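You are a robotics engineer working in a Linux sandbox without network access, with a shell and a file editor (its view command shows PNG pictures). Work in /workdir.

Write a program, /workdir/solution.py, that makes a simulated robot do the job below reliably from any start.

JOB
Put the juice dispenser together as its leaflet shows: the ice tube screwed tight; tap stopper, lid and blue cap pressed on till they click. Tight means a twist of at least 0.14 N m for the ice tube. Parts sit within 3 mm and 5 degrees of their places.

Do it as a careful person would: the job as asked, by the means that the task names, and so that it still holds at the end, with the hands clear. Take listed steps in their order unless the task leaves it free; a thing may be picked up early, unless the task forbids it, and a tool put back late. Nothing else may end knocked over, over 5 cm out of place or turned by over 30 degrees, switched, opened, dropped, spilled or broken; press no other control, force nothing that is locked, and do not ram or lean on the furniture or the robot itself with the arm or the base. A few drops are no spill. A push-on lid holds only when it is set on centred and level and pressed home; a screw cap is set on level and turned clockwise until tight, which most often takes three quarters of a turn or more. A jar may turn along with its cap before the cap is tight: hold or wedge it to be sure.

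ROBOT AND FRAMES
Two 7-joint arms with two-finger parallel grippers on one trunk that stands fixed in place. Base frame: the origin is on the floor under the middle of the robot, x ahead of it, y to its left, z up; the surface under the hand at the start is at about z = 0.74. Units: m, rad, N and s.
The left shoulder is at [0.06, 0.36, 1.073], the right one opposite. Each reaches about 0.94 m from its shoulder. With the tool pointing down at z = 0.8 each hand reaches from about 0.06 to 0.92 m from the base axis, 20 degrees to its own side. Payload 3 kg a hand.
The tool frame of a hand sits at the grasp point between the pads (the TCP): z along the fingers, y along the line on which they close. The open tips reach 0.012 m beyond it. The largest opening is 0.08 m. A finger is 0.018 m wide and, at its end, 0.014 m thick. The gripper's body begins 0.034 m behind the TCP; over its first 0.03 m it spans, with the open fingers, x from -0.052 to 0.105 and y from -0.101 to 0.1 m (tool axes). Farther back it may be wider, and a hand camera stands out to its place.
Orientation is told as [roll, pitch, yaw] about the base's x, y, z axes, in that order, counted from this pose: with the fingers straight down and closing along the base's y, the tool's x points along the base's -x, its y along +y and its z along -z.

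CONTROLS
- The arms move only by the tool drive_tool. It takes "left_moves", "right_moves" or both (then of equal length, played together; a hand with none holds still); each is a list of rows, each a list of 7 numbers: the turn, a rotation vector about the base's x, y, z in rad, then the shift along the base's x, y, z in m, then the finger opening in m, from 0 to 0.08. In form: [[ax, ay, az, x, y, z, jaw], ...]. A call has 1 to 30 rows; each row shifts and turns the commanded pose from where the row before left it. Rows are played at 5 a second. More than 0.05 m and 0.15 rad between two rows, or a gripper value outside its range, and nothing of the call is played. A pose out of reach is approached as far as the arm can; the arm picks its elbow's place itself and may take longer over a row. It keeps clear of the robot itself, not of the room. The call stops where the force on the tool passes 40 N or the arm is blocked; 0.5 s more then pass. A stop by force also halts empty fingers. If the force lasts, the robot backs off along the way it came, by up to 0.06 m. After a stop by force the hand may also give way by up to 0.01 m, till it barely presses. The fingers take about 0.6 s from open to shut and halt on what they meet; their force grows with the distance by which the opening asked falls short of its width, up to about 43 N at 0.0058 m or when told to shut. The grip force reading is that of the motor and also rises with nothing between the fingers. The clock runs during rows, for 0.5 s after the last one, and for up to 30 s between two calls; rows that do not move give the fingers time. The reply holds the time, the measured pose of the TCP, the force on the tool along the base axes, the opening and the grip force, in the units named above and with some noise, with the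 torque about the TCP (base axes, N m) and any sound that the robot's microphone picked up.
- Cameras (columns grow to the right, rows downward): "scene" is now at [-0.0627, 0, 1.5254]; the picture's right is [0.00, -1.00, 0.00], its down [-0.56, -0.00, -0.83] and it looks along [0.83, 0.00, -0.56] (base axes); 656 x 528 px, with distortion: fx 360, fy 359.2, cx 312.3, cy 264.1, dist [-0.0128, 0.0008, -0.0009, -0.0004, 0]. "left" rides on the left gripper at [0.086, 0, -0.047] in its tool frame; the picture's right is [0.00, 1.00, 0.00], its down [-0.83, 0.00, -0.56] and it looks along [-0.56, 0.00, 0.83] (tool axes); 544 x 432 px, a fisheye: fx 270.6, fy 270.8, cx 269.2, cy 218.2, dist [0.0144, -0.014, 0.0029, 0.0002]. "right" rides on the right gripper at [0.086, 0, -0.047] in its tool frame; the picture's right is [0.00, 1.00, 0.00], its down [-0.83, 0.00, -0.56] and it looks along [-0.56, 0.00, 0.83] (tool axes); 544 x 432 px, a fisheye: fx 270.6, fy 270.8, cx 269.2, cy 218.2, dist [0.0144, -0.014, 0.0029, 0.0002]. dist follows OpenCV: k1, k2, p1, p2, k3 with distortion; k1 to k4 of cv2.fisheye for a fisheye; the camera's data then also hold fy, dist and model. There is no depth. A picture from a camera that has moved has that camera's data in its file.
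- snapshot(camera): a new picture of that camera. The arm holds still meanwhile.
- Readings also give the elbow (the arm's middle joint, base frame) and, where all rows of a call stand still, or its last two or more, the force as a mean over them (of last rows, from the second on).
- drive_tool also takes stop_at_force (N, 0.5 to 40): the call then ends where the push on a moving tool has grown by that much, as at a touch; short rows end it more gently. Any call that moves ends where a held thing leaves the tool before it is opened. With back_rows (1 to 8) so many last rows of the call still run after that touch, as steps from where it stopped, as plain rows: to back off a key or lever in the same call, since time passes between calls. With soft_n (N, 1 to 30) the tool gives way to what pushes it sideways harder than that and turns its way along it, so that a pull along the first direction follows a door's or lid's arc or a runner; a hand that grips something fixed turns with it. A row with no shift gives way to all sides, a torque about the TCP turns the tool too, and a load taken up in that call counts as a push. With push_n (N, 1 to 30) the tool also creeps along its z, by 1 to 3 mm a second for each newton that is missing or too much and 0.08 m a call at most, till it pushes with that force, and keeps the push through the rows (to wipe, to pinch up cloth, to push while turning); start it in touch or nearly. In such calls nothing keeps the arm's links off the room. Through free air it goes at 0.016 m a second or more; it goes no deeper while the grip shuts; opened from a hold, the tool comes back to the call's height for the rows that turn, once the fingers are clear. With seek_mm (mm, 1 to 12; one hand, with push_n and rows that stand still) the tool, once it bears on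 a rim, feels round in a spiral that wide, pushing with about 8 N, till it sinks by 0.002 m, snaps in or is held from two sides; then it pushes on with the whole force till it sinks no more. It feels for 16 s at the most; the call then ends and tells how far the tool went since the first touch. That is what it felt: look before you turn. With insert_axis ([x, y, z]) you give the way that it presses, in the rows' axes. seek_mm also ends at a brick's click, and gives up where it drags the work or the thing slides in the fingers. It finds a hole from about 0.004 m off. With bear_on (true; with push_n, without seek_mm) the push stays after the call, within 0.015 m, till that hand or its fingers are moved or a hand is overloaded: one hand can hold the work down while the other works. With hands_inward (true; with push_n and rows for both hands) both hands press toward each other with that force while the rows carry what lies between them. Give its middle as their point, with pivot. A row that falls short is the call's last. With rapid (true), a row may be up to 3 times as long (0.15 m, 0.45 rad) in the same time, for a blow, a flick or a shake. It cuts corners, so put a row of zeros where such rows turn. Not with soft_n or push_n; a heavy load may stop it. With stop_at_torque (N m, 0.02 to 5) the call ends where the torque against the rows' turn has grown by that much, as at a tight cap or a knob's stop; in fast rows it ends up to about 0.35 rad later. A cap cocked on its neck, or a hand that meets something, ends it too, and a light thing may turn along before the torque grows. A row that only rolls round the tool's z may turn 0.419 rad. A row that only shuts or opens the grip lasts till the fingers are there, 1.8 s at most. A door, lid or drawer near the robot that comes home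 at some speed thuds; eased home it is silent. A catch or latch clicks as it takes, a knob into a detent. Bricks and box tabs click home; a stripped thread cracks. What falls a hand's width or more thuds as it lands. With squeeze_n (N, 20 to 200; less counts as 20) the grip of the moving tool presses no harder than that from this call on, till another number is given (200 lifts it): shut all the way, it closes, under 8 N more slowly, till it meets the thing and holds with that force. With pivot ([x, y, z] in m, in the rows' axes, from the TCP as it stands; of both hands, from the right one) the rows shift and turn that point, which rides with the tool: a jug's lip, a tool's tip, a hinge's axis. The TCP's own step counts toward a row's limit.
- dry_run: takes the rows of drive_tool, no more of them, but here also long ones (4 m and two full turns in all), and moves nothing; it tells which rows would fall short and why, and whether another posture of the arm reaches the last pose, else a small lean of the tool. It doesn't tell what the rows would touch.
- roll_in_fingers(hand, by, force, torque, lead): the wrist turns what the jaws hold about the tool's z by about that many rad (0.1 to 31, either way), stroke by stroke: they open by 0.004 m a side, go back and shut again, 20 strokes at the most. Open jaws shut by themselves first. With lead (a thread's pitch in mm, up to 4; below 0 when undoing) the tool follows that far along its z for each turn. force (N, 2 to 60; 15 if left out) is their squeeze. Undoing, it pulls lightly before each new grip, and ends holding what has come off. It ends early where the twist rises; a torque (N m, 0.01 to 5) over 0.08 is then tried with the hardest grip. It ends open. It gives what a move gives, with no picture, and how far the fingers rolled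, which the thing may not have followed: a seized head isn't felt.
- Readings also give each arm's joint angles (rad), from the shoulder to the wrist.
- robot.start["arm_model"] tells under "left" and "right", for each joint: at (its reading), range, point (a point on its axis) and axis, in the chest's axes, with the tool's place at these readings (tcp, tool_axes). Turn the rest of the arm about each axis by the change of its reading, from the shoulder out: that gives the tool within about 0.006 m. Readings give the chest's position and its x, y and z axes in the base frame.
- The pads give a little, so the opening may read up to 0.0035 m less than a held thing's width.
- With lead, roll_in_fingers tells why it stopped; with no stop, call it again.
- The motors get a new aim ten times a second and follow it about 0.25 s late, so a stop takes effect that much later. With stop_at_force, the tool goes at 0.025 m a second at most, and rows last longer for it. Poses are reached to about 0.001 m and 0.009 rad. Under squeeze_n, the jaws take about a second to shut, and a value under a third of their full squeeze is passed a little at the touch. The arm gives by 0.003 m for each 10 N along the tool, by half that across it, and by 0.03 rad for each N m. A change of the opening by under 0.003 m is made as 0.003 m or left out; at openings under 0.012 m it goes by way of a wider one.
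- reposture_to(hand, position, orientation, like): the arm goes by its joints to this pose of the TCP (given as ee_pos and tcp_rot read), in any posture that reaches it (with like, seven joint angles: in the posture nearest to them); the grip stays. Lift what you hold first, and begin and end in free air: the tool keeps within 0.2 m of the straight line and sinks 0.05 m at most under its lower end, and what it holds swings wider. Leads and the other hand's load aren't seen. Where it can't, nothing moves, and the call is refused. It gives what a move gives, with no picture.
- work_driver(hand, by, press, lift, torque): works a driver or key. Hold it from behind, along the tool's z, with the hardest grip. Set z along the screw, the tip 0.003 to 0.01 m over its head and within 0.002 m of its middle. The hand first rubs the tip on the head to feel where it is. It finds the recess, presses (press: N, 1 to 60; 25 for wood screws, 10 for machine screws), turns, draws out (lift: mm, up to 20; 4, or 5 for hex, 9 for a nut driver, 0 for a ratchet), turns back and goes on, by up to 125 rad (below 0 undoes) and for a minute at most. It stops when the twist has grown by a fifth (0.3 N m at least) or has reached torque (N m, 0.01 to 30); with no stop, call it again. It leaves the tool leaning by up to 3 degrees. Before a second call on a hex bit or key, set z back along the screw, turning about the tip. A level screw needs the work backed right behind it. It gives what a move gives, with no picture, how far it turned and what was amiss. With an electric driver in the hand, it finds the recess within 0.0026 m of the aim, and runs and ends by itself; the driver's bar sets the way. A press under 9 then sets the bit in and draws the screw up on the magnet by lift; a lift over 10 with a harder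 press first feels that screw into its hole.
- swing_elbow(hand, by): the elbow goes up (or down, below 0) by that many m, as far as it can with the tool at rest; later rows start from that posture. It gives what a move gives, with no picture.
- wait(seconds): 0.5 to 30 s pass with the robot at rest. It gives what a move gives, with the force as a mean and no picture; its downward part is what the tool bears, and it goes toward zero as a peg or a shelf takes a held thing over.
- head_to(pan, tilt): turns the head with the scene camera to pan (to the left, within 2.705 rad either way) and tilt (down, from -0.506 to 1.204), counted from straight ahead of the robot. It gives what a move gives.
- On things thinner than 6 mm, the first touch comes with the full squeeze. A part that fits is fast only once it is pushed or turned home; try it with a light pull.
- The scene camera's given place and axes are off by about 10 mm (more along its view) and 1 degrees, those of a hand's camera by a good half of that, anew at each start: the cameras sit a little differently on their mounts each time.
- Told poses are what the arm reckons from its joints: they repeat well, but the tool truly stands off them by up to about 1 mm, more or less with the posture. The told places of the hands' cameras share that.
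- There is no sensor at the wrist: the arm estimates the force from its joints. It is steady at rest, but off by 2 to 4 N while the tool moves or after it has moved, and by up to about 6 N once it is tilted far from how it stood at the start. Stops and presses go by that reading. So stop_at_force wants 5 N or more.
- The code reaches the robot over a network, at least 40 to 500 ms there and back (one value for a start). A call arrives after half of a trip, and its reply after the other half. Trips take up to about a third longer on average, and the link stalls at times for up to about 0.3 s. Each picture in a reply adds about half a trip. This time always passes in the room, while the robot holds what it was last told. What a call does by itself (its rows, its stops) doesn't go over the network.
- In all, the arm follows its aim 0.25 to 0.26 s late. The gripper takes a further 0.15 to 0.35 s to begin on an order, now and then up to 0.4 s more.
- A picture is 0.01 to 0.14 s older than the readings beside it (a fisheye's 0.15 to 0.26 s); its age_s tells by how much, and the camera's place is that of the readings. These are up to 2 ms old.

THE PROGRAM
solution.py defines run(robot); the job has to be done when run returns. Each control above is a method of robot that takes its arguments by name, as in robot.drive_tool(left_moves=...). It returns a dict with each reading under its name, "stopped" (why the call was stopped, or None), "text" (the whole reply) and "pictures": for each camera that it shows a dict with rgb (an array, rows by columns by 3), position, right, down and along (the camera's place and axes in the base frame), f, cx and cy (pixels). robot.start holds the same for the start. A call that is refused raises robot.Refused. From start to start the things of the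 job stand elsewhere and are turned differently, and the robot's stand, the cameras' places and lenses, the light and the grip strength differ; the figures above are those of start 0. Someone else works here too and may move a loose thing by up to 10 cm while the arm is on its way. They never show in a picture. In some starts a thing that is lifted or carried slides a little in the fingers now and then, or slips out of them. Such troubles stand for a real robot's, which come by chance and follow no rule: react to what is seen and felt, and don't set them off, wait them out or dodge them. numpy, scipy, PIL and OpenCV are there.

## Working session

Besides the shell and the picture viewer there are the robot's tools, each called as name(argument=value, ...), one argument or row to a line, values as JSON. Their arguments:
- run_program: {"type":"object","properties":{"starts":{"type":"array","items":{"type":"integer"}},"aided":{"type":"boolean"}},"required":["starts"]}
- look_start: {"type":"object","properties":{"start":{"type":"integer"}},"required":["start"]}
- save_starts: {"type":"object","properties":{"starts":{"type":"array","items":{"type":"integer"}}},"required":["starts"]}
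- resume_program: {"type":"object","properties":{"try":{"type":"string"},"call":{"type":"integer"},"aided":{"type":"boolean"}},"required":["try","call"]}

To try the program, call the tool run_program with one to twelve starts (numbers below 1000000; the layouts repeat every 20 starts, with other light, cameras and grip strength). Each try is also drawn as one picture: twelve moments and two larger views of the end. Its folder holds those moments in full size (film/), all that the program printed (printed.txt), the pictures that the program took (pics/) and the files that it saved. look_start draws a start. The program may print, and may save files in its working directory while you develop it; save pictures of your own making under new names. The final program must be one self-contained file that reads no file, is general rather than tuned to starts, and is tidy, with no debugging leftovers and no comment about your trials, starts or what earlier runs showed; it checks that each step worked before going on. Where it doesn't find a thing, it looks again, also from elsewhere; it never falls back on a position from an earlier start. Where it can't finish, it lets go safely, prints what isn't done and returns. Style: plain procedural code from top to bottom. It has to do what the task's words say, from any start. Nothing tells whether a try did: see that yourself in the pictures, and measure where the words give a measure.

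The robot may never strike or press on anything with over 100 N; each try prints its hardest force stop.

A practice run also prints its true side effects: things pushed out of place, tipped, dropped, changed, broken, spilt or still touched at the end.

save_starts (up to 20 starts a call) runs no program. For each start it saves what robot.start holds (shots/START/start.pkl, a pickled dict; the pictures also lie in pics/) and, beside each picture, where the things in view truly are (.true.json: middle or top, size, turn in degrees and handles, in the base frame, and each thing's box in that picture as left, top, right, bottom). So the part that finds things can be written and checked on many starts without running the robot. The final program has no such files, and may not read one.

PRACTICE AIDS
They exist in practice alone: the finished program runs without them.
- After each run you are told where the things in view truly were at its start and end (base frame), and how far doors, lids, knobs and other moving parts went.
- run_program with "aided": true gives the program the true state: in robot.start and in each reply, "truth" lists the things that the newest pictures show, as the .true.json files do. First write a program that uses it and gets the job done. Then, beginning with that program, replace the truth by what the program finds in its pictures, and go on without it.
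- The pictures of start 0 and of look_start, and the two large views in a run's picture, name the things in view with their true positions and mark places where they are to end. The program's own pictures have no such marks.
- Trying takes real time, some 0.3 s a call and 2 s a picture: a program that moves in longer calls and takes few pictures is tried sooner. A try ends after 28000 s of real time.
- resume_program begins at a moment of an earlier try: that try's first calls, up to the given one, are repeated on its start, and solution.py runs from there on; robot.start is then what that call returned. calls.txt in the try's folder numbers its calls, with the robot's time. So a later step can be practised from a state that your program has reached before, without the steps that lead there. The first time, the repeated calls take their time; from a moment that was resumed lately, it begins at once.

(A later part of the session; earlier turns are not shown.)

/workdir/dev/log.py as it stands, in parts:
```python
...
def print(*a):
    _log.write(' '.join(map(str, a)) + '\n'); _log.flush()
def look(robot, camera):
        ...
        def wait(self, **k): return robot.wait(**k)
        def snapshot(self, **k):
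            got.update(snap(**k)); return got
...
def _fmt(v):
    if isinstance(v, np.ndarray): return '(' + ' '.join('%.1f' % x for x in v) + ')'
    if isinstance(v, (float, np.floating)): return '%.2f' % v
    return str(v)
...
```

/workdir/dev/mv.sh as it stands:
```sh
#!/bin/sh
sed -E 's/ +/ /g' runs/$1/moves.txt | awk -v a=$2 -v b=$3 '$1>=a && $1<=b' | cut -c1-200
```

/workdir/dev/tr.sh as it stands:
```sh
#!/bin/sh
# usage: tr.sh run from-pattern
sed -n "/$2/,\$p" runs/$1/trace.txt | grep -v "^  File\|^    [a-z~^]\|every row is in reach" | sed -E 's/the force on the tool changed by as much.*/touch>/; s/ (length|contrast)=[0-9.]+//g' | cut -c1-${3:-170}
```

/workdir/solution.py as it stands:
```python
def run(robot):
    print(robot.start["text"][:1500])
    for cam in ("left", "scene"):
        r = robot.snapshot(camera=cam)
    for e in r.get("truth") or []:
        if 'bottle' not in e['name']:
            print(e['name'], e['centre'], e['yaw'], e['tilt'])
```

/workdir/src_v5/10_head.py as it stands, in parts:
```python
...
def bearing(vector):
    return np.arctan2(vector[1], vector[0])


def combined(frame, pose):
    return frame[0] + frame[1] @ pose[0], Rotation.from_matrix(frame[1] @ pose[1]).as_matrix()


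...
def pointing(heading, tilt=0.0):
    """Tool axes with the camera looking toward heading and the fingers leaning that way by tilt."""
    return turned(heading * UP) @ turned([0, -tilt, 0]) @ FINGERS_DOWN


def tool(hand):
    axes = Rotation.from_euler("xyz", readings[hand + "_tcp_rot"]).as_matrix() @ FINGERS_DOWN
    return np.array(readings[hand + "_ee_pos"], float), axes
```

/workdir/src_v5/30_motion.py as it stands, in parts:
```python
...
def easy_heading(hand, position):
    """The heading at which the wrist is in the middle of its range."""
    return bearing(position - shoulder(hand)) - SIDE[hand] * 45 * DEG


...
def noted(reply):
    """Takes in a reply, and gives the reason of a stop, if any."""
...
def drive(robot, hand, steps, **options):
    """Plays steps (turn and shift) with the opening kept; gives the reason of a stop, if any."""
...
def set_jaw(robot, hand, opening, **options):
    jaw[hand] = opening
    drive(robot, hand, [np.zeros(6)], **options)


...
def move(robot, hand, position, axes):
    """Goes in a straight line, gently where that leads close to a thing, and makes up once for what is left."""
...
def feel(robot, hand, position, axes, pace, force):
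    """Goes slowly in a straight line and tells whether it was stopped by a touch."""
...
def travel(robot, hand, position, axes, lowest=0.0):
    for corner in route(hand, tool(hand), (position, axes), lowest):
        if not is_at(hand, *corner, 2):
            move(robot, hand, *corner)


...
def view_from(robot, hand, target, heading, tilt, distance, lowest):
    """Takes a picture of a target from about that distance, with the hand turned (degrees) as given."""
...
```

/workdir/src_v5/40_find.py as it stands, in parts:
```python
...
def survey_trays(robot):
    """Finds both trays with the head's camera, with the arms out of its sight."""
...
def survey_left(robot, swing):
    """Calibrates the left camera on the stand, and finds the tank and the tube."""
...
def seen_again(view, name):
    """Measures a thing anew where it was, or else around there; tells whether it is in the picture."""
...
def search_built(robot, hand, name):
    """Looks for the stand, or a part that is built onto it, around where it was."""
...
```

View /workdir/dev/a.png

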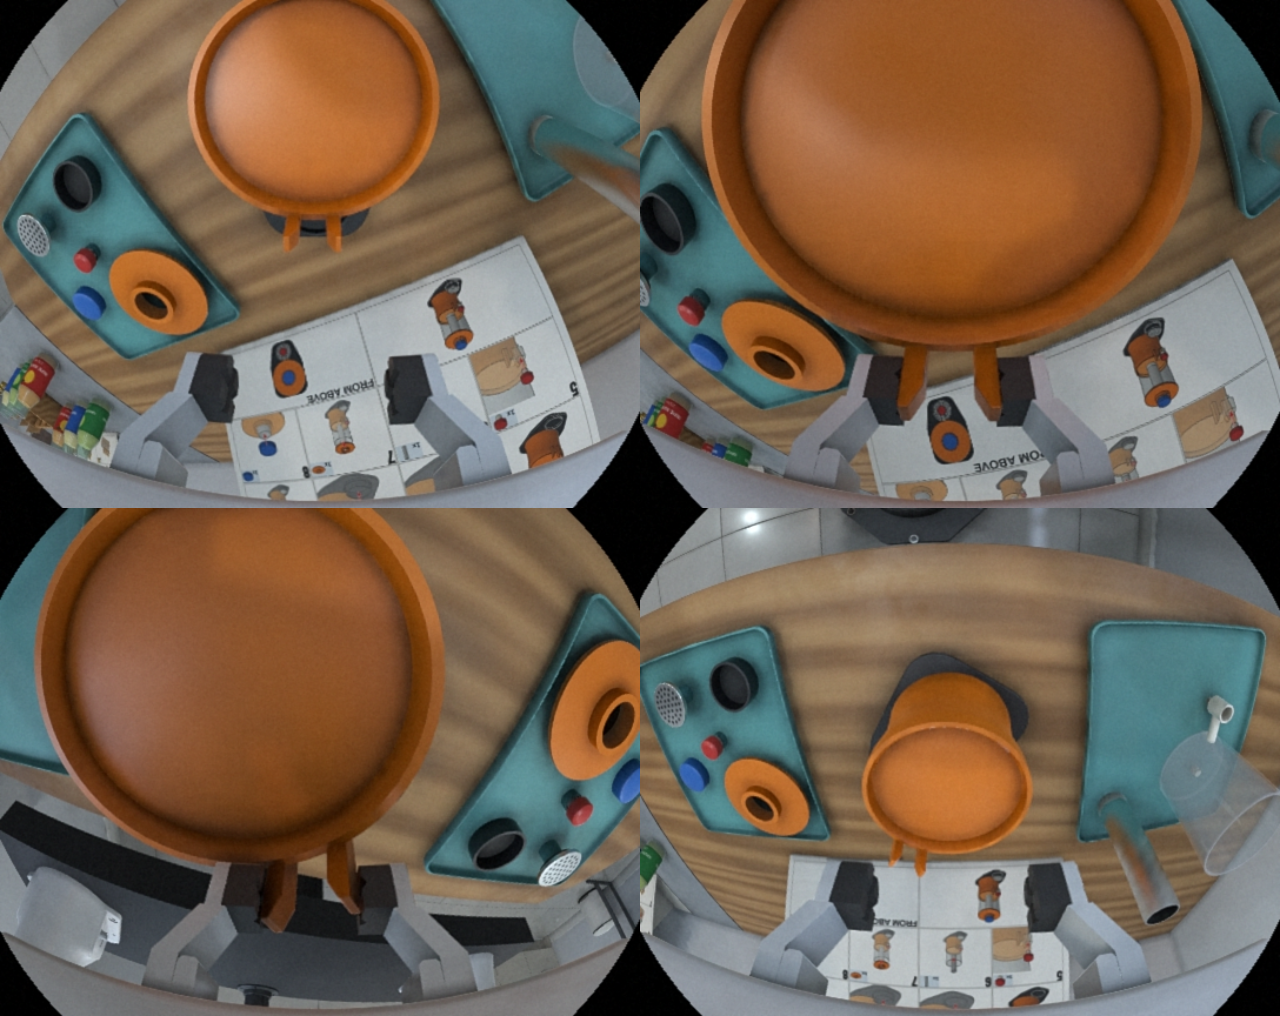

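```bash
cd /workdir; for r in 038_start1006 039_start1006 038_start1001 039_start1001; do echo == $r; python3 - <<EOF
rows=[l.split() for l in open('runs/$r/calls.txt')]
prev=0
out=[]
for r in rows:
    t=float(r[1]); 
    out.append(f"{r[0]}:{r[3][:2]}:{t-prev:.1f}")
    prev=t
print(' '.join(out[:66]))
EOF
done; sh dev/mv.sh 039_start1001 1 52 | cut -c1-150; sh dev/tr.sh 039_start1001 "view 0" | head -50
```

```text
== 038_start1006
1:dr:1.3 2:dr:1.9 3:re:1.2 4:dr:1.4 5:re:0.9 6:he:1.4 7:wa:1.1 8:sn:0.2 9:dr:2.8 10:wa:1.1 11:sn:0.2 12:dr:2.5 13:wa:1.2 14:sn:0.2 15:dr:3.7 16:wa:1.1 17:sn:0.2 18:dr:2.9 19:wa:1.2 20:sn:0.1 21:dr:4.9 22:dr:3.0 23:wa:1.1 24:sn:0.1 25:dr:2.7 26:wa:1.2 27:sn:0.2 28:dr:3.8 29:re:1.9 30:dr:3.0 31:wa:1.2 32:sn:0.2 33:dr:2.9 34:wa:1.2 35:sn:0.2 36:dr:0.9 37:dr:3.3 38:wa:1.1 39:sn:0.2 40:dr:2.9 41:wa:1.2 42:sn:0.2 43:dr:10.5 44:re:1.0 45:dr:2.4 46:wa:1.2 47:sn:0.1 48:dr:1.8 49:dr:2.3 50:dr:1.3 51:dr:3.8 52:dr:2.1 53:dr:1.0 54:dr:1.5 55:wa:1.2 56:sn:0.1 57:dr:4.5 58:wa:1.2 59:sn:0.1 60:dr:1.9 61:dr:2.0 62:dr:1.8 63:dr:2.9 64:dr:1.2 65:dr:1.1 66:dr:1.2
== 039_start1006
1:dr:1.3 2:dr:1.9 3:re:1.1 4:dr:1.5 5:re:0.9 6:he:1.4 7:wa:1.1 8:sn:0.1 9:dr:2.6 10:wa:1.2 11:sn:0.1 12:dr:2.6 13:wa:1.2 14:sn:0.2 15:dr:3.8 16:wa:1.1 17:sn:0.1 18:dr:3.0 19:wa:1.1 20:sn:0.2 21:dr:4.4 22:dr:2.7 23:wa:1.1 24:sn:0.2 25:dr:2.6 26:wa:1.2 27:sn:0.1 28:dr:3.3 29:re:1.8 30:dr:3.3 31:wa:1.2 32:sn:0.1 33:dr:2.8 34:wa:1.2 35:sn:0.1 36:dr:1.0 37:dr:3.3 38:wa:1.2 39:sn:0.1 40:dr:3.0 41:wa:1.1 42:sn:0.2 43:dr:9.7 44:re:0.8 45:dr:2.5 46:wa:1.2 47:sn:0.1 48:dr:1.8 49:dr:1.9 50:dr:1.7 51:dr:5.1 52:dr:1.4 53:dr:2.1 54:dr:1.0 55:dr:0.9 56:dr:0.8 57:dr:1.3 58:wa:1.2 59:sn:0.1 60:dr:5.4 61:re:1.0 62:dr:0.3 63:dr:4.0 64:wa:1.2 65:sn:0.2 66:dr:1.4
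== 038_start1001
1:dr:2.1 2:re:1.4 3:dr:1.9 4:re:1.4 5:he:1.5 6:wa:1.4 7:sn:0.4 8:dr:2.9 9:wa:1.4 10:sn:0.4 11:dr:2.8 12:wa:1.4 13:sn:0.4 14:dr:4.0 15:wa:1.4 16:sn:0.4 17:dr:3.2 18:wa:1.4 19:sn:0.4 20:dr:5.1 21:dr:2.9 22:wa:1.4 23:sn:0.3 24:dr:2.9 25:wa:1.4 26:sn:0.4 27:dr:4.1 28:re:2.1 29:dr:3.5 30:wa:1.4 31:sn:0.3 32:dr:3.1 33:wa:1.4 34:sn:0.3 35:dr:1.5 36:dr:3.5 37:wa:1.4 38:sn:0.4 39:dr:3.3 40:wa:1.3 41:sn:0.4 42:dr:11.0 43:re:1.1 44:dr:3.7 45:wa:1.3 46:sn:0.4 47:dr:2.1 48:dr:2.8 49:dr:2.0 50:dr:4.2 51:dr:1.7 52:dr:1.3 53:dr:1.1 54:dr:1.9 55:wa:1.4 56:sn:0.4 57:dr:2.1 58:wa:1.4 59:sn:0.4 60:dr:2.1 61:dr:2.1 62:dr:1.5 63:dr:6.9 64:dr:2.9 65:dr:1.4 66:dr:1.5
== 039_start1001
1:dr:2.1 2:re:1.4 3:dr:1.9 4:re:1.4 5:he:1.5 6:wa:1.4 7:sn:0.4 8:dr:2.9 9:wa:1.4 10:sn:0.3 11:dr:2.9 12:wa:1.4 13:sn:0.4 14:dr:4.0 15:wa:1.4 16:sn:0.4 17:dr:3.2 18:wa:1.4 19:sn:0.4 20:dr:4.7 21:dr:3.0 22:wa:1.4 23:sn:0.4 24:dr:3.0 25:wa:1.4 26:sn:0.4 27:dr:3.6 28:re:2.1 29:dr:3.4 30:wa:1.4 31:sn:0.4 32:dr:3.2 33:wa:1.4 34:sn:0.4 35:dr:1.5 36:dr:3.5 37:wa:1.3 38:sn:0.4 39:dr:3.4 40:wa:1.3 41:sn:0.4 42:dr:9.8 43:re:1.1 44:dr:3.6 45:wa:1.4 46:sn:0.4 47:dr:2.8 48:dr:2.2 49:dr:1.5 50:dr:7.0 51:dr:2.8 52:dr:1.5 53:dr:2.2 54:dr:1.2 55:dr:1.1 56:dr:5.3 57:dr:1.1 58:wa:1.4 59:sn:0.4 60:dr:3.1 61:re:1.7 62:dr:0.4 63:dr:4.3 64:wa:1.4 65:sn:0.3 66:dr:1.8
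1 drive l t=2.1 (399.7 420.2 1099.7) rot(-0.1 -0.2 0.0) open 79.9 grip 0 F(-0.7 1.0 -0.8) M[-0.07 -0.09 0.02] q[-0.04 -0.67 -0.12 2.62 -0.08 1.19 -0.1
2 repos l t=3.5 (400.2 420.0 1099.8) rot(0.0 0.0 0.1) open 79.9 grip 0 F(-0.7 1.3 -1.9) M[-0.17 -0.09 0.03] q[-0.19 -0.66 0.01 2.62 0.01 1.19 -0.18] {
3 drive r t=5.4 (399.3 -420.1 1099.2) rot(0.2 -0.2 0.1) open 79.9 grip 0 F(0.7 -0.2 -0.2) M[-0.05 0.22 0.01] q[-0.04 -0.67 -0.12 2.62 -0.08 1.19 -0.11
4 repos r t=6.8 (399.8 -419.5 1100.6) rot(0.0 0.0 0.0) open 79.9 grip 0 F(1.2 -0.4 -0.2) M[ 0.14 0.22 -0.06] q[-0.2 -0.66 0.02 2.62 0.01 1.19 -0.19] {
5 head_ r t=8.3 (399.7 -419.8 1100.6) rot(0.0 0.0 0.1) open 79.9 grip 0 F(0.3 -1.1 -0.5) M[ 0.07 0.1 -0.1 ] q[-0.19 -0.67 0.02 2.62 0.01 1.19 -0.19] {
8 drive l t=13.0 (413.6 106.5 959.4) rot(0.3 -19.7 -0.2) open 79.9 grip 0 F(-0.2 0.6 -0.8) M[-0.1 -0.03 0.13] q[-0.11 -0.34 0.83 2.76 0.05 0.36 0.68] 
11 drive l t=17.6 (456.5 67.7 989.7) rot(-0.1 -0.2 45.4) open 79.9 grip 0 F(0.8 0.2 -0.9) M[-0.15 0.06 0.02] q[-0.36 -0.1 0.99 2.37 0.12 0.84 1.34] {}
14 drive l t=23.4 (498.7 103.7 998.3) rot(0.0 20.0 -45.0) open 79.9 grip 0 F(0.7 -1.0 -2.5) M[-0.02 0.09 -0.03] q[-0.33 0.26 0.94 2.01 -0.26 1.34 -0.0
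17 drive l t=28.4 (501.7 143.0 965.5) rot(0.4 0.1 -100.1) open 79.9 grip 0 F(-0.5 0.5 -1.8) M[-0.08 -0.08 0.06] q[-0.48 -0.03 0.94 2.39 0.03 0.76 -1.3
20 drive l t=34.9 (502.2 142.4 979.7) rot(0.4 0.2 -100.0) open 79.9 grip 0 F(-0.4 -0.4 -2.2) M[-0.08 -0.1 0.04] q[-0.48 -0.07 0.93 2.38 0.07 0.8 -1.34
21 drive l t=37.9 (443.6 417.8 1010.0) rot(-0.2 -0.3 -29.8) open 79.9 grip 0 F(1.0 -0.8 -2.1) M[0.14 0.13 0.04] q[-0.79 -0.5 0.64 2.65 0.37 0.94 -0.96
24 drive l t=42.7 (481.2 386.5 1018.2) rot(0.0 15.0 19.9) open 79.9 grip 0 F(-3.3 -0.2 -1.6) M[-0.22 -0.27 0.13] q[-1.04 -0.28 0.92 2.35 0.28 1.24 0.0
27 drive l t=48.1 (399.8 463.5 1099.7) rot(-0.1 -0.1 0.0) open 79.9 grip 0 F(-0.8 0.9 -2.1) M[-0.15 -0.15 0.01] q[-0.88 -0.72 0.51 2.58 0.35 1.24 -0.6
28 repos l t=50.2 (400.2 464.2 1099.4) rot(0.0 0.0 0.2) open 79.9 grip 0 F(0.3 0.4 -0.9) M[-0.14 0.11 -0.01] q[-0.29 -0.63 -0.01 2.59 -0. 1.18 -0.29] 
29 drive r t=53.6 (459.8 -138.8 919.8) rot(0.0 0.0 -45.0) open 79.9 grip 0 F(1.4 -1.7 0.5) M[0.12 0.27 0.02] q[-0.15 -0.02 0.66 2.53 0.02 0.62 1.28] {
32 drive r t=58.6 (407.7 -178.0 867.1) rot(0.0 -25.0 -0.1) open 79.9 grip 0 F(-1.2 -0.2 -0.2) M[ 0.09 -0.04 -0.04] q[-0.39 -0.01 0.72 2.74 -1.65 0.13 
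35 drive r t=61.9 (408.0 -178.2 899.1) rot(0.0 -24.8 -0.1) open 79.9 grip 0 F(-0.9 -1.0 -0.6) M[0.2 0.03 0.02] q[-0.27 -0.19 0.63 2.86 -1.09 0.05 1.46
36 drive r t=65.4 (502.1 -175.4 929.5) rot(0.1 20.0 44.9) open 79.9 grip 0 F(-0.8 -0.5 -0.2) M[ 0.23 0.14 -0.11] q[ 0.44 0.17 -0.01 2.2 -0.13 1.1 -0.2
39 drive r t=70.5 (502.2 -204.3 899.4) rot(0.1 -0.1 100.3) open 79.9 grip 0 F(0.2 -0.6 0.2) M[0.08 0.23 0.03] q[ 0.33 0.06 0.01 2.5 0. 0.58 -1.42] {}
42 drive r t=82.0 (400.0 -380.9 1099.8) rot(0.0 0.2 0.1) open 79.9 grip 0 F(0.1 -0.5 -0.1) M[ 0.07 0.12 -0.14] q[-0.05 -0.68 -0.01 2.62 -0. 1.2 -0.06]
43 repos r t=83.1 (400.0 -379.5 1099.8) rot(0.0 0.1 0.0) open 79.9 grip 0 F(0.5 -1.1 -0.4) M[ 0.07 0. -0.1 ] q[-0.05 -0.68 -0. 2.62 -0. 1.2 -0.05] {'p
44 drive l t=86.7 (520.7 102.7 960.1) rot(0.1 -0.2 -27.2) open 50.2 grip 0 F(-1.8 1.4 -1.1) M[-0.2 -0.22 0.09] q[ 0.08 0.1 0.44 2.27 -0.06 0.78 0.08] 
47 drive l t=91.3 (521.6 101.5 900.4) rot(-0.1 0.2 -27.2) open 50.2 grip 0 F(-0.9 2.4 -2.4) M[-0.26 -0.14 -0.01] q[ 0.09 0.22 0.41 2.29 -0.14 0.65 0.1
48 drive l t=93.5 (520.8 101.9 870.0) rot(0.0 0.1 -26.8) open 50.2 grip 0 F(-1.7 0.6 -2.6) M[-0.14 -0.2 0.07] q[ 0.12 0.29 0.38 2.3 -0.2 0.58 0.18] {'
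49 drive l t=95.0 (520.9 101.8 870.1) rot(0.0 0.1 -26.9) open 29.0 grip 34 F(-2.1 1.1 -2.6) M[-0.52 -0.35 -0.08] q[ 0.11 0.29 0.38 2.3 -0.2 0.58 0.18]
50 drive l t=102.0 (482.3 72.0 880.6) rot(-0.2 -0.3 -108.3) open 29.4 grip 34 F(-1.7 1.2 -6.0) M[-0.07 0.11 0.2 ] q[-0.1 0.27 0.68 2.35 -0.29 0.6 -1.0
51 drive l t=104.8 (462.5 91.5 880.7) rot(-0.1 -0.3 -159.5) open 29.7 grip 34 F(-1.2 3.0 -7.4) M[-0.07 -0.07 0.2 ] q[-0.29 0.22 0.84 2.44 -0.3 0.57 -1
52 drive l t=106.3 (461.1 90.4 880.0) rot(-0.2 0.1 -159.1) open 29.4 grip 34 F(-3.7 2.8 -1.6) M[-0.13 0.11 0.21] q[-0.28 0.22 0.84 2.44 -0.32 0.57 -1.
[view 0 scene t=10 call 7]
[view 1 left t=14 call 10]
[view 2 left t=19 call 13]
[view 3 left t=25 call 16]
[view 4 left t=30 call 19]
  found stand ERR(-0.4 0.6 0.4) yaw 0.1 score=1.24 share=0.83
  mount left  shift=(2.9 1.8 -2.3) turn=(-0.2 -0.4 -0.0) rough=0.20 table=739.97
[view 5 left t=39 call 23]
[view 6 left t=44 call 26]
  found tank ERR(-0.6 -0.2 0.1) yaw -0.1 score=0.91 share=0.88
  found tube ERR(0.3 -0.4 -0.6) score=0.74 share=0.74
  is_there tank ERR(-0.6 -0.2 0.1) yaw -0.1 share=0.88
  is_there tube ERR(0.3 -0.4 -0.6) share=0.74
[view 7 right t=55 call 31]
[view 8 right t=60 call 34]
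[view 9 right t=67 call 38]
[view 10 right t=72 call 41]
  found lid ERR(0.7 0.0 0.4) score=1.46 share=0.85
  found cup ERR(0.3 1.3 1.3) score=1.39 share=0.86
  found grid ERR(-0.1 0.2 1.9) score=1.36 share=0.76
  found stopper ERR(-0.8 0.8 0.4) score=1.37 share=0.81
  found cap ERR(-1.3 0.4 -0.5) score=1.32 share=0.86
  mount right  shift=(-1.3 2.0 12.2) turn=(-0.2 -0.0 -0.5) rough=0.43 table=740.44
  is_there lid ERR(0.3 0.7 0.6) share=0.87
  is_there cup ERR(-0.1 0.7 1.0) share=0.88
  is_there grid ERR(0.3 -0.2 1.4) share=0.82
  is_there stopper ERR(-0.7 0.7 0.5) share=0.82
  is_there cap ERR(-0.7 0.7 -0.2) share=0.88
  ===== cup 
[view 11 left t=88 call 46]
  is_there stand ERR(-0.5 0.5 0.8) yaw 0.1 share=0.84
    <call 52 drive_tool t=106.3: stopped in row 3 (left hand): touch>
[view 12 left t=119 call 59]
  is_there stand ERR(-0.1 0.1 0.2) yaw 0.1 share=0.84
  grasp  how=(-45.1 33.0 9.0) room=7.47 reach=-345.64
[view 13 right t=130 call 65]
  is_there cup ERR(0.1 0.4 1.0) share=0.89
  shut  opening=56.80
[view 14 right t=142 call 72]
  grip cup ERR(0.3 0.2 1.6) tilt 0.5/1 share=0.89 shift=(0.1 -0.6 -0.0) turn=(-0.3 -0.3 0.0)
  is_there stand ERR(1.0 0.5 1.2) yaw 0.5 share=0.75
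[view 15 right t=148 call 76]
  grip cup ERR(0.2 -0.1 1.3) share=0.86 shift=(0.1 0.1 -0.3) turn=(-0.1 -0.3 -0.0)
  is_there stand ERR(1.3 0.6 2.1) yaw 0.5 share=0.67
    <call 78 drive_tool t=152.3: stopped in row 6 (right hand): touch>
  lowered  proud=(-0.1 0.7 1.3) heard=[]
[view 16 right t=158 call 84]
  is_there stand ERR(0.7 -0.2 1.2) yaw 0.3 share=0.74
  seat  off=(0.1 0.5 1.3) turn=(-0.0 0.1 -0.0)
  is_there cup ERR(-0.2 -0.1 1.3) tilt 0.1/0 share=0.85
```

```bash
cd /workdir; cat > dev/lab5.py <<'EOF'


def _stand(robot, tag):
    for cam in ('scene', 'left'):
        t = {e['name']: e for e in robot.snapshot(camera=cam).get('truth') or []}
        if 'dispenser stand' in t:
            e = t['dispenser stand']
            print('LAB', tag, _fmt(np.array(e['centre']) / MM), 'yaw', e['yaw'], 'tilt', e['tilt'], e['foot_top_z'], 'open %.1f' % (readings['left_opening'] / MM), 'grip', readings['left_grip_force'], 'F', readings['left_wrist_force'])
            return


def assemble(robot):
    survey_trays(robot)
    survey_left(robot, 0)
    hand = 'left'
    for x, z, ahead, lift in PLAN:
        print('LAB ---', x, z, ahead, lift)
        position, axes = known['stand']
        facing, middle = bearing(axes[:, 0]), position + 35 * MM * axes[:, 0]
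        easy = easy_heading(hand, middle)
        heading = min(facing + np.pi * np.arange(-3, 4), key=lambda angle: abs(angle - easy))
        fork = np.array([x + ahead, 0, z]) * MM, pointing(heading - facing)
        planned = combined(known['stand'], fork)
        jaw[hand] = 0.05
        travel(robot, hand, planned[0] + 0.1 * UP, planned[1])
        seen_again(look(robot, hand), 'stand')
        grasp = combined(known['stand'], fork)
        move(robot, hand, grasp[0] + 0.045 * UP, grasp[1])
        if ahead: jaw[hand] = 0.038
        print('LAB touched', feel(robot, hand, *grasp, 5 * MM, 8))
        if ahead:
            print('LAB touched', feel(robot, hand, grasp[0] - ahead * MM * known['stand'][1][:, 0], grasp[1], 2 * MM, 12))
        _stand(robot, 'before')
        set_jaw(robot, hand, 0, squeeze_n=200)
        _stand(robot, 'gripped')
        p, a = tool(hand)
        drive(robot, hand, [[0, 0, 0, 0, 0, 4 * MM]] * (lift // 4))
        noted(robot.wait(seconds=1))
        look(robot, hand)
        _stand(robot, 'lifted')
        drive(robot, hand, [[0, 0, 0.09, 0, 0, 0]] * 3 + [[0] * 6] * 5 + [[0, 0, -0.09, 0, 0, 0]] * 3 + [[0] * 6] * 15)
        _stand(robot, 'swung')
        print('LAB touched', feel(robot, hand, p - 2 * MM * UP, a, 3 * MM, 10), _fmt((tool(hand)[0] - p) / MM))
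        _stand(robot, 'down')
        set_jaw(robot, hand, 0.05)
        _stand(robot, 'released')
        drive(robot, hand, [[0, 0, 0, 0, 0, 10 * MM]] * 7)
        if not seen_again(view_from(robot, hand, known["stand"][0] + 0.08 * UP, 0, 0, 0.25, 0.95), "stand"):
            search_built(robot, hand, "stand")
EOF
( cat src/*.py dev/log.py; echo "PLAN = [(67,130,0,48),(68,116,6,24),(68,109,6,24)]"; cat dev/lab5.py ) > solution.py; python3 -m py_compile solution.py
```

```text
(no output)
```

run_program(
  starts=[1001,1006],
  aided=true,
)

```text
start 1001: the program ran to its end; ended at 170 s after 102 calls; force stops 0; side effects: none; picture: runs/043_start1001/film.png
truly, at the start (base frame, m): dispenser stand middle [0.493, 0.116, 0.808], turned 63.0 degrees; drip cup middle [0.406, -0.119, 0.754], turned -89.0 degrees; drip grid middle [0.41, -0.213, 0.773], turned -89.0 degrees; dispenser tank middle [0.497, 0.427, 0.811], turned -81.0 degrees; tap stopper middle [0.478, -0.177, 0.759], turned -89.0 degrees; ice tube middle [0.578, 0.318, 0.828], turned -81.0 degrees; dispenser lid middle [0.564, -0.132, 0.759], turned -89.0 degrees; ice tube cap middle [0.53, -0.256, 0.753], turned -89.0 degrees; dispenser leaflet middle [0.783, 0.066, 0.873], turned -89.0 degrees; dispenser parts tray middle [0.498, -0.181, 0.754], turned -89.0 degrees; dispenser tank tray middle [0.482, 0.384, 0.747], turned -81.0 degrees; ripe mango bottle middle [0.585, -0.56, 0.814], turned -40.0 degrees
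truly, at the end (base frame, m): dispenser stand middle [0.467, 0.119, 0.808], turned 63.0 degrees; drip cup middle [0.406, -0.119, 0.754], turned -89.0 degrees; drip grid middle [0.41, -0.213, 0.773], turned -89.0 degrees; dispenser tank middle [0.497, 0.427, 0.811], turned -81.0 degrees; tap stopper middle [0.478, -0.177, 0.759], turned -89.0 degrees; ice tube middle [0.578, 0.318, 0.828], turned -81.0 degrees; dispenser lid middle [0.564, -0.132, 0.759], turned -89.0 degrees; ice tube cap middle [0.53, -0.256, 0.753], turned -89.0 degrees; dispenser tank tray middle [0.482, 0.384, 0.747], turned -81.0 degrees; ripe mango bottle middle [0.585, -0.56, 0.814], turned -40.0 degrees; green mango bottle middle [0.585, -0.645, 0.814], turned -15.0 degrees; dispenser parts tray middle [0.498, -0.181, 0.754], turned -89.0 degrees
1.3]
LAB gripped (452.0 133.0 809.0) yaw 64.0 tilt 0 [0.74, 0.877] open 29.0 grip 33.8 F [1.5, -3.9, -1.0]
LAB lifted (457.0 131.0 823.0) yaw 64.0 tilt 11 [0.736, 0.909] open 29.0 grip 33.9 F [0.1, 0.5, -7.2]
LAB swung (456.0 130.0 822.0) yaw 66.0 tilt 10 [0.736, 0.908] open 29.0 grip 34.5 F [-2.6, -2.8, -7.7]
LAB touched True (2.1 -2.6 18.3)
LAB down (458.0 128.0 819.0) yaw 66.0 tilt 8 [0.737, 0.902] open 29.0 grip 34.4 F [0.3, -1.3, -2.7]
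LAB released (458.0 123.0 818.0) yaw 63.0 tilt 7 [0.738, 0.897] open 50.2 grip 0.0 F [2.7, -0.7, -2.9]
Not done: cup, grid, tank, stopper, tube, lid, cap.

start 1006: the program ran to its end; ended at 141 s after 102 calls; force stops 0; side effects: none; picture: runs/043_start1006/film.png
truly, at the start (base frame, m): dispenser stand middle [0.438, 0.098, 0.808], turned -109.0 degrees; drip cup middle [0.405, -0.097, 0.754], turned -90.0 degrees; drip grid middle [0.406, -0.192, 0.773], turned -90.0 degrees; dispenser tank middle [0.519, 0.394, 0.811], turned -93.0 degrees; tap stopper middle [0.474, -0.158, 0.759], turned -90.0 degrees; ice tube middle [0.575, 0.271, 0.828], turned -93.0 degrees; dispenser lid middle [0.562, -0.115, 0.759], turned -90.0 degrees; ice tube cap middle [0.524, -0.238, 0.753], turned -90.0 degrees; dispenser tank tray middle [0.495, 0.355, 0.747], turned -93.0 degrees; dispenser parts tray middle [0.494, -0.163, 0.754], turned -90.0 degrees; dispenser leaflet middle [0.774, 0.058, 0.873], turned -90.0 degrees; ripe mango bottle middle [0.585, -0.56, 0.814], turned -40.0 degrees
truly, at the end (base frame, m): dispenser stand middle [0.363, 0.13, 0.808], turned -109.0 degrees; drip cup middle [0.405, -0.097, 0.754], turned -90.0 degrees; drip grid middle [0.406, -0.192, 0.773], turned -90.0 degrees; dispenser tank middle [0.519, 0.394, 0.811], turned -93.0 degrees; tap stopper middle [0.474, -0.158, 0.759], turned -90.0 degrees; ice tube middle [0.575, 0.271, 0.828], turned -93.0 degrees; dispenser lid middle [0.562, -0.115, 0.759], turned -90.0 degrees; ice tube cap middle [0.524, -0.238, 0.753], turned -90.0 degrees; ripe mango bottle middle [0.585, -0.56, 0.814], turned -40.0 degrees; dispenser tank tray middle [0.495,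 0.355, 0.747], turned -93.0 degrees; green mango bottle middle [0.585, -0.645, 0.814], turned -15.0 degrees; dispenser parts tray middle [0.494, -0.163, 0.754], turned -90.0 degrees
LAB gripped (386.0 121.0 809.0) yaw -111.0 tilt 0 [0.74, 0.877] open 28.9 grip 38.5 F [-0.3, 0.0, 0.0]
LAB lifted (379.0 123.0 823.0) yaw -111.0 tilt 12 [0.736, 0.911] open 28.9 grip 39.0 F [0.2, 3.1, -4.6]
LAB swung (379.0 125.0 824.0) yaw -110.0 tilt 12 [0.736, 0.911] open 29.2 grip 38.8 F [0.6, 2.5, -4.2]
LAB touched True (0.0 0.8 23.7)
LAB down (379.0 125.0 824.0) yaw -109.0 tilt 12 [0.736, 0.911] open 29.2 grip 38.9 F [-4.1, 5.6, 3.4]
LAB released (377.0 127.0 821.0) yaw -110.0 tilt 9 [0.737, 0.905] open 50.0 grip 0.0 F [-4.2, 1.8, 0.9]
Not done: cup, grid, tank, stopper, tube, lid, cap.
```

```bash
cd /workdir; for r in $(ls -d runs/043*); do echo $r; grep "LAB\|<call\|Trouble\|Error" $r/trace.txt | cut -c1-190; done
```

```text
runs/043_start1001
LAB --- 67 130 0 48
LAB touched False
LAB before (493.0 116.0 808.0) yaw 63.0 tilt 0 [0.74, 0.877] open 50.2 grip 0.1 F [-0.6, 0.2, -1.2]
LAB gripped (493.0 116.0 809.0) yaw 63.0 tilt 0 [0.74, 0.877] open 29.0 grip 34.0 F [0.7, 0.4, -0.7]
LAB lifted (516.0 103.0 847.0) yaw 63.0 tilt 24 [0.743, 0.951] open 29.0 grip 34.6 F [-0.3, 0.1, -11.4]
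LAB swung (517.0 103.0 848.0) yaw 63.0 tilt 25 [0.744, 0.953] open 29.0 grip 34.6 F [-0.4, 1.6, -12.8]
    <call 42 drive_tool t=76.6: stopped in row 5 (left hand): the force on the tool changed by as much as was asked; the commanded pose now lies on the row's line, as far along as the tool g
LAB touched True (-0.4 -0.5 41.6)
LAB down (516.0 103.0 841.0) yaw 63.0 tilt 25 [0.736, 0.945] open 29.0 grip 34.1 F [0.0, 0.0, -9.8]
LAB released (534.0 95.0 808.0) yaw 64.0 tilt 0 [0.74, 0.877] open 49.8 grip 0.1 F [-0.7, -1.3, -1.4]
LAB --- 68 116 6 24
LAB touched False
LAB touched False
LAB before (452.0 133.0 808.0) yaw 64.0 tilt 0 [0.74, 0.877] open 38.0 grip 0.0 F [-0.6, 1.4, -2.6]
LAB gripped (452.0 133.0 808.0) yaw 64.0 tilt 0 [0.74, 0.877] open 0.0 grip 26.7 F [-0.6, -0.5, -1.9]
LAB lifted (452.0 133.0 808.0) yaw 64.0 tilt 0 [0.74, 0.877] open 0.0 grip 26.3 F [-0.4, -1.4, -1.6]
LAB swung (452.0 133.0 808.0) yaw 64.0 tilt 0 [0.74, 0.877] open 0.0 grip 26.5 F [-0.8, -1.3, -2.6]
LAB touched False (-0.3 -0.4 -1.2)
LAB down (452.0 133.0 808.0) yaw 64.0 tilt 0 [0.74, 0.877] open 0.0 grip 26.9 F [0.2, -0.9, -1.1]
LAB released (452.0 133.0 808.0) yaw 64.0 tilt 0 [0.74, 0.877] open 50.2 grip 0.1 F [-0.2, -0.8, -0.8]
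LAB --- 68 109 6 24
LAB touched False
LAB touched False
LAB before (452.0 133.0 808.0) yaw 64.0 tilt 0 [0.74, 0.877] open 38.0 grip 0.0 F [-0.1, -0.2, -1.3]
LAB gripped (452.0 133.0 809.0) yaw 64.0 tilt 0 [0.74, 0.877] open 29.0 grip 33.8 F [1.5, -3.9, -1.0]
LAB lifted (457.0 131.0 823.0) yaw 64.0 tilt 11 [0.736, 0.909] open 29.0 grip 33.9 F [0.1, 0.5, -7.2]
LAB swung (456.0 130.0 822.0) yaw 66.0 tilt 10 [0.736, 0.908] open 29.0 grip 34.5 F [-2.6, -2.8, -7.7]
    <call 91 drive_tool t=153.7: stopped in row 4 (left hand): the force on the tool changed by as much as was asked; the commanded pose now lies on the row's line, as far along as the tool 
LAB touched True (2.1 -2.6 18.3)
LAB down (458.0 128.0 819.0) yaw 66.0 tilt 8 [0.737, 0.902] open 29.0 grip 34.4 F [0.3, -1.3, -2.7]
LAB released (458.0 123.0 818.0) yaw 63.0 tilt 7 [0.738, 0.897] open 50.2 grip 0.0 F [2.7, -0.7, -2.9]
runs/043_start1006
LAB --- 67 130 0 48
LAB touched False
LAB before (438.0 98.0 808.0) yaw -109.0 tilt 0 [0.74, 0.877] open 50.0 grip 0.0 F [0.2, 1.4, 1.2]
LAB gripped (438.0 98.0 809.0) yaw -109.0 tilt 0 [0.74, 0.877] open 28.9 grip 38.6 F [1.9, 1.2, 1.3]
LAB lifted (419.0 105.0 848.0) yaw -109.0 tilt 18 [0.751, 0.945] open 28.9 grip 39.1 F [1.2, 1.4, -11.0]
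LAB swung (419.0 105.0 848.0) yaw -109.0 tilt 19 [0.75, 0.945] open 28.9 grip 38.7 F [1.4, 1.1, -9.7]
    <call 43 drive_tool t=65.9: stopped in row 8 (left hand): the force on the tool changed by as much as was asked; the commanded pose now lies on the row's line, as far along as the tool g
LAB touched True (0.9 0.0 33.9)
LAB down (420.0 104.0 833.0) yaw -109.0 tilt 18 [0.736, 0.929] open 28.9 grip 38.9 F [0.2, 1.2, -9.1]
LAB released (407.0 109.0 808.0) yaw -109.0 tilt 0 [0.74, 0.877] open 50.0 grip 0.1 F [0.8, 0.0, 0.5]
LAB --- 68 116 6 24
LAB touched False
LAB touched False
LAB before (407.0 109.0 808.0) yaw -109.0 tilt 0 [0.74, 0.877] open 37.7 grip 0.1 F [0.3, 0.2, 0.0]
LAB gripped (407.0 108.0 809.0) yaw -109.0 tilt 0 [0.74, 0.877] open 28.9 grip 38.4 F [-7.5, 1.8, 4.2]
LAB lifted (399.0 111.0 823.0) yaw -109.0 tilt 11 [0.736, 0.91] open 28.9 grip 39.0 F [-0.8, 1.4, -6.2]
LAB swung (400.0 113.0 823.0) yaw -108.0 tilt 11 [0.736, 0.91] open 28.9 grip 39.4 F [0.2, 4.9, -4.4]
    <call 67 drive_tool t=97.4: stopped in row 2 (left hand): the force on the tool changed by as much as was asked; the commanded pose now lies on the row's line, as far along as the tool g
LAB touched True (0.7 1.4 23.2)
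LAB down (400.0 113.0 823.0) yaw -108.0 tilt 11 [0.736, 0.91] open 28.9 grip 39.1 F [-3.3, 6.6, 1.8]
LAB released (398.0 116.0 820.0) yaw -111.0 tilt 9 [0.737, 0.903] open 50.0 grip 0.1 F [-4.0, 1.3, 3.0]
LAB --- 68 109 6 24
LAB touched False
    <call 80 drive_tool t=114.5: stopped in row 4 (left hand): the force on the tool changed by as much as was asked; the commanded pose now lies on the row's line, as far along as the tool 
LAB touched True
LAB before (385.0 121.0 808.0) yaw -111.0 tilt 0 [0.74, 0.877] open 38.1 grip 0.1 F [-0.9, 1.1, 0.2]
LAB gripped (386.0 121.0 809.0) yaw -111.0 tilt 0 [0.74, 0.877] open 28.9 grip 38.5 F [-0.3, 0.0, 0.0]
LAB lifted (379.0 123.0 823.0) yaw -111.0 tilt 12 [0.736, 0.911] open 28.9 grip 39.0 F [0.2, 3.1, -4.6]
LAB swung (379.0 125.0 824.0) yaw -110.0 tilt 12 [0.736, 0.911] open 29.2 grip 38.8 F [0.6, 2.5, -4.2]
    <call 91 drive_tool t=128.4: stopped in row 2 (left hand): the force on the tool changed by as much as was asked; the commanded pose now lies on the row's line, as far along as the tool 
LAB touched True (0.0 0.8 23.7)
LAB down (379.0 125.0 824.0) yaw -109.0 tilt 12 [0.736, 0.911] open 29.2 grip 38.9 F [-4.1, 5.6, 3.4]
LAB released (377.0 127.0 821.0) yaw -110.0 tilt 9 [0.737, 0.905] open 50.0 grip 0.0 F [-4.2, 1.8, 0.9]
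```

```bash
cd /workdir; cat > solution.py <<'EOF'
def run(robot):
    print("\n".join(l for l in robot.start["text"].split("\n") if l.startswith(("left_", "stop", "heard"))))
    r = robot.snapshot(camera="left")
    for e in r.get("truth") or []:
        if 'stand' in e['name']:
            print(e['name'], e['centre'], e['yaw'], e['tilt'])
EOF
grep -h "squeeze_n': 200" -A3 runs/03[2-6]*/moves.txt | sed -E 's/ +/ /g; s/q\[[^]]*\]//' | awk '$3=="l" && $1<75' | grep -v "open 50\|open 49\|open 51" | cut -c1-130 | head -60
```

```text
49 drive l t=84.5 (793.0 152.9 869.1) rot(-0.1 0.1 -7.6) open 29.1 grip 39 F(-0.1 1.5 1.8) M[-0.26 0.4 -0.17]  {'squeeze_n': 200}
50 drive l t=91.2 (681.1 103.1 878.9) rot(-0.3 0.0 -88.9) open 29.1 grip 39 F(-1.8 0.5 -5.9) M[0.15 0.17 0.21]  {}
51 drive l t=95.2 (648.3 123.9 875.5) rot(-0.2 0.5 -160.1) open 29.4 grip 39 F(-12.2 2.8 10.8) M[ 0.47 -0.05 0.38]  {}
53 drive l t=99.2 (521.5 100.0 870.0) rot(0.0 0.0 -27.3) open 28.9 grip 37 F(1.3 2.4 0.5) M[ 0.44 0.27 -0.06]  {'squeeze_n': 200}
54 drive l t=106.1 (480.2 71.3 880.9) rot(0.0 -0.2 -108.5) open 29.6 grip 37 F(-2.7 2.4 -6.5) M[-0.03 0.18 0.26]  {}
55 drive l t=109.5 (460.0 91.5 873.7) rot(0.1 0.1 -160.3) open 29.6 grip 37 F(-8.0 3.0 3.5) M[ 0. -0.1 0.27]  {}
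51 drive l t=89.0 (547.5 117.2 869.8) rot(0.0 0.0 -0.1) open 29.0 grip 36 F(0.4 -2.2 0.8) M[-0.08 -0.02 -0.36]  {'squeeze_n': 200}
52 drive l t=94.1 (547.8 147.2 875.5) rot(0.0 0.0 19.6) open 29.0 grip 36 F(-0.4 -0.7 -3.2) M[-0.13 -0.04 -0.16]  {}
49 drive l t=90.7 (474.1 35.4 870.1) rot(0.0 -0.1 -26.6) open 28.9 grip 34 F(-3.2 1.0 5.0) M[-0.4 0.48 0.02]  {'squeeze_n': 200}
50 drive l t=97.4 (433.7 23.4 880.0) rot(0.1 -0.4 -108.4) open 29.2 grip 34 F(-1.0 -1.4 -6.0) M[0.01 0.25 0.23]  {}
51 drive l t=100.7 (411.5 42.2 874.7) rot(0.1 0.0 -160.0) open 29.6 grip 34 F(-8.4 -1.5 6.0) M[0.25 0.08 0.3 ]  {}
51 drive l t=87.5 (434.0 286.4 870.9) rot(0.0 0.1 -129.9) open 29.0 grip 37 F(0.2 -0.5 2.1) M[-0.37 -0.04 -0.03]  {'squeeze_n': 20
52 drive l t=94.2 (392.0 291.2 881.2) rot(-0.1 0.0 -50.3) open 29.4 grip 37 F(-2.2 -3.6 -6.7) M[ 0.21 -0.02 -0.2 ]  {}
53 drive l t=98.2 (381.5 253.9 878.5) rot(-0.1 -0.4 19.2) open 29.5 grip 36 F(-8.4 -10.4 10.1) M[-0.08 0.07 -0.19]  {}
49 drive l t=92.1 (406.4 109.1 871.0) rot(0.0 -0.1 -18.8) open 29.0 grip 36 F(0.2 -2.2 2.6) M[ 0.15 0.37 -0.08]  {'squeeze_n': 200
50 drive l t=98.0 (407.2 81.0 877.5) rot(-0.1 -0.4 19.6) open 29.3 grip 35 F(-6.8 -6.8 10.2) M[-0.04 0.22 -0.28]  {}
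50 drive l t=83.0 (430.1 164.4 870.2) rot(0.0 -0.2 -3.6) open 29.0 grip 27 F(-1.7 -1.3 0.0) M[-0.45 0. -0.13]  {'squeeze_n': 200}
51 drive l t=88.2 (429.6 141.5 876.7) rot(-0.1 -0.2 19.3) open 29.0 grip 27 F(-1.7 0.3 -1.5) M[ 0.06 0.1 -0.14]  {}
49 drive l t=80.1 (492.5 164.0 869.6) rot(0.0 0.2 -1.3) open 29.0 grip 32 F(0.0 1.3 -0.4) M[-0.55 -0.19 -0.06]  {'squeeze_n': 200}
50 drive l t=86.7 (462.6 134.0 880.0) rot(-0.1 0.2 -82.8) open 29.5 grip 32 F(-1.5 0.8 -6.4) M[-0.05 0.18 0.27]  {}
51 drive l t=90.8 (426.7 154.5 876.6) rot(0.2 0.1 -159.7) open 29.9 grip 32 F(-9.9 0.7 7.0) M[-0.06 0.04 0.29]  {}
50 drive l t=79.3 (493.7 166.2 870.0) rot(0.0 0.1 -12.2) open 29.0 grip 41 F(-2.4 1.3 8.0) M[ 0.09 -0.42 0.25]  {'squeeze_n': 200}
51 drive l t=85.8 (458.6 144.0 880.6) rot(-0.1 0.0 -93.5) open 29.2 grip 41 F(-0.8 0.7 -6.9) M[-0.06 -0.03 0.27]  {}
52 drive l t=89.6 (427.1 165.6 876.8) rot(0.2 0.3 -160.0) open 29.2 grip 41 F(-9.5 2.1 8.9) M[0.14 0.12 0.42]  {}
49 drive l t=93.9 (514.9 196.8 870.1) rot(-0.1 -0.1 -101.8) open 29.0 grip 32 F(-3.2 1.3 -0.9) M[ 0.26 -0.2 0.21]  {'squeeze_n': 2
50 drive l t=100.7 (477.5 171.1 880.5) rot(-0.3 0.2 -20.8) open 29.5 grip 32 F(-0.3 -1.4 -6.8) M[-0.01 0.16 0.03]  {}
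51 drive l t=103.0 (477.4 148.1 880.8) rot(-0.1 -0.1 20.0) open 29.7 grip 32 F(1.5 -1.6 -7.9) M[-0.11 0.17 -0.15]  {}
52 drive l t=104.5 (475.7 146.6 879.5) rot(0.1 -0.2 19.7) open 29.5 grip 32 F(-1.9 -4.2 0.7) M[0.16 0.36 0.05]  {'stop_at_force': 
51 drive l t=103.4 (537.6 213.5 869.9) rot(0.0 0.2 -4.4) open 29.1 grip 29 F(0.2 0.8 2.2) M[-0.27 0.22 -0.19]  {'squeeze_n': 200}
52 drive l t=108.2 (540.1 207.2 880.2) rot(-0.1 0.2 19.8) open 29.3 grip 29 F(-1.1 0.4 -5.7) M[-0.37 0.1 -0.26]  {}
53 drive l t=109.9 (539.5 204.6 878.4) rot(-0.1 -0.1 19.7) open 29.1 grip 29 F(-2.1 -2.8 -2.5) M[-0.41 -0.05 -0.41]  {'stop_at_for
51 drive l t=84.3 (430.0 189.9 870.2) rot(0.0 -0.1 -48.2) open 29.2 grip 45 F(1.4 1.1 -0.6) M[ 0.66 -0.16 -0.07]  {'squeeze_n': 20
52 drive l t=91.0 (388.3 190.9 880.4) rot(-0.3 -0.1 -128.9) open 29.2 grip 46 F(-1.9 3.7 -7.1) M[0.01 0.15 0.34]  {}
53 drive l t=92.9 (378.9 204.5 881.0) rot(0.0 0.0 -159.5) open 29.2 grip 45 F(-2.5 2.3 -4.2) M[-0.03 -0.1 0.16]  {}
54 drive l t=94.1 (378.4 204.2 880.8) rot(0.1 0.2 -159.3) open 29.2 grip 45 F(-4.8 2.5 -1.7) M[-0.01 -0.14 0.13]  {'stop_at_force'
49 drive l t=93.8 (502.9 225.6 869.9) rot(0.0 0.1 -39.3) open 29.0 grip 28 F(-0.2 0.6 -0.2) M[ 0.35 -0.1 0.21]  {'squeeze_n': 200}
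50 drive l t=100.0 (498.0 207.4 880.9) rot(0.2 0.4 19.5) open 29.7 grip 29 F(-0.9 -3.1 -2.6) M[-0.13 0.15 -0.29]  {}
51 drive l t=101.6 (497.2 206.8 880.0) rot(0.3 0.3 19.3) open 29.7 grip 29 F(-3.1 -2.7 -2.9) M[ 0.09 -0.02 -0.16]  {'stop_at_force
49 drive l t=80.8 (526.7 117.7 869.3) rot(0.0 0.1 -25.0) open 29.0 grip 28 F(-1.2 -1.7 0.8) M[0.56 0.08 0.04]  {'squeeze_n': 200}
50 drive l t=87.5 (489.0 89.2 880.1) rot(-0.1 -0.2 -104.6) open 29.6 grip 28 F(-3.3 0.1 -8.7) M[-0.02 -0.11 0.11]  {}
51 drive l t=90.3 (466.4 109.8 880.2) rot(-0.4 -0.3 -159.6) open 30.0 grip 28 F(-3.1 2.2 -2.4) M[0.23 0.09 0.18]  {}
52 drive l t=91.6 (465.8 108.3 878.5) rot(0.0 0.2 -159.8) open 30.0 grip 28 F(-6.5 1.1 0.5) M[ 0.17 -0.14 0.14]  {'stop_at_force':
49 drive l t=94.2 (584.0 144.2 870.4) rot(0.1 -0.1 -107.3) open 28.9 grip 33 F(0.4 -0.2 1.6) M[-0.02 0.17 -0.02]  {'squeeze_n': 20
50 drive l t=99.1 (565.4 143.7 882.6) rot(0.0 -0.2 -71.8) open 0.0 grip 23 F(0.2 0.0 0.4) M[ 0.12 -0.04 -0.17]  {}
62 drive l t=119.9 (554.6 161.1 869.9) rot(0.1 0.0 -85.2) open 28.9 grip 32 F(0.2 -0.1 0.2) M[-0.13 0.15 0.01]  {'squeeze_n': 200}
63 drive l t=126.8 (526.2 114.2 880.7) rot(-0.3 0.4 -5.7) open 29.6 grip 32 F(-2.3 -1.8 -4.6) M[-0.14 -0.13 -0.22]  {}
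64 drive l t=128.6 (528.0 101.0 880.2) rot(0.1 0.3 19.4) open 29.6 grip 33 F(-1.3 -1.9 -3.9) M[-0.12 0.07 -0.4 ]  {}
65 drive l t=130.2 (526.1 100.5 878.9) rot(-0.2 -0.1 19.3) open 29.6 grip 33 F(-3.0 -2.5 -1.3) M[-0.06 0.16 -0.45]  {'stop_at_forc
49 drive l t=80.9 (479.1 177.6 870.3) rot(0.0 0.1 19.3) open 28.9 grip 35 F(2.4 -1.8 1.4) M[0.27 0.37 0.23]  {'squeeze_n': 200}
50 drive l t=87.7 (461.3 147.1 880.8) rot(0.1 -0.2 -62.8) open 29.3 grip 35 F(-0.2 -1.1 -8.7) M[0.19 0.25 0.26]  {}
51 drive l t=92.4 (416.2 166.4 883.5) rot(0.1 -0.1 -160.6) open 29.6 grip 35 F(-1.1 -2.6 -6.0) M[ 0.29 0.22 -0.03]  {}
52 drive l t=93.5 (415.5 165.5 883.8) rot(0.1 0.0 -160.3) open 29.6 grip 35 F(-3.2 -2.3 -3.5) M[ 0.1 0.07 -0.09]  {'stop_at_force'
50 drive l t=85.3 (494.8 181.7 870.3) rot(0.0 0.0 -130.0) open 29.0 grip 40 F(0.6 0.2 -0.8) M[-0.08 -0.25 0.4 ]  {'squeeze_n': 200
51 drive l t=92.0 (462.4 207.5 883.6) rot(-0.1 0.5 -50.5) open 29.3 grip 40 F(-2.7 -0.6 -4.7) M[0.19 0.07 0.06]  {}
52 drive l t=95.4 (452.9 172.9 883.0) rot(0.1 0.1 19.3) open 29.3 grip 40 F(0.8 -1.3 -6.1) M[ 0.15 -0.01 0.01]  {}
53 drive l t=96.7 (452.6 171.8 882.9) rot(0.0 0.1 19.3) open 29.3 grip 40 F(0.3 -1.2 -5.2) M[-0.16 -0.03 -0.22]  {'stop_at_force':
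49 drive l t=87.4 (793.5 152.8 869.8) rot(-0.1 0.0 -7.5) open 29.0 grip 31 F(2.8 -2.1 3.0) M[0.03 0.11 0.21]  {'squeeze_n': 200}
50 drive l t=94.0 (684.0 102.8 880.5) rot(-0.5 -0.1 -88.7) open 29.7 grip 31 F(-0.2 -1.3 -4.0) M[0.3 0.38 0.2 ]  {}
51 drive l t=97.4 (653.0 123.2 882.9) rot(-0.1 -0.3 -159.9) open 30.2 grip 32 F(0.4 0.6 -4.9) M[0.31 0.08 0.11]  {}
52 drive l t=98.7 (652.3 122.4 882.6) rot(0.0 -0.2 -159.7) open 30.2 grip 31 F(1.5 -0.4 -6.0) M[0.12 0.27 0.05]  {'stop_at_force':
```

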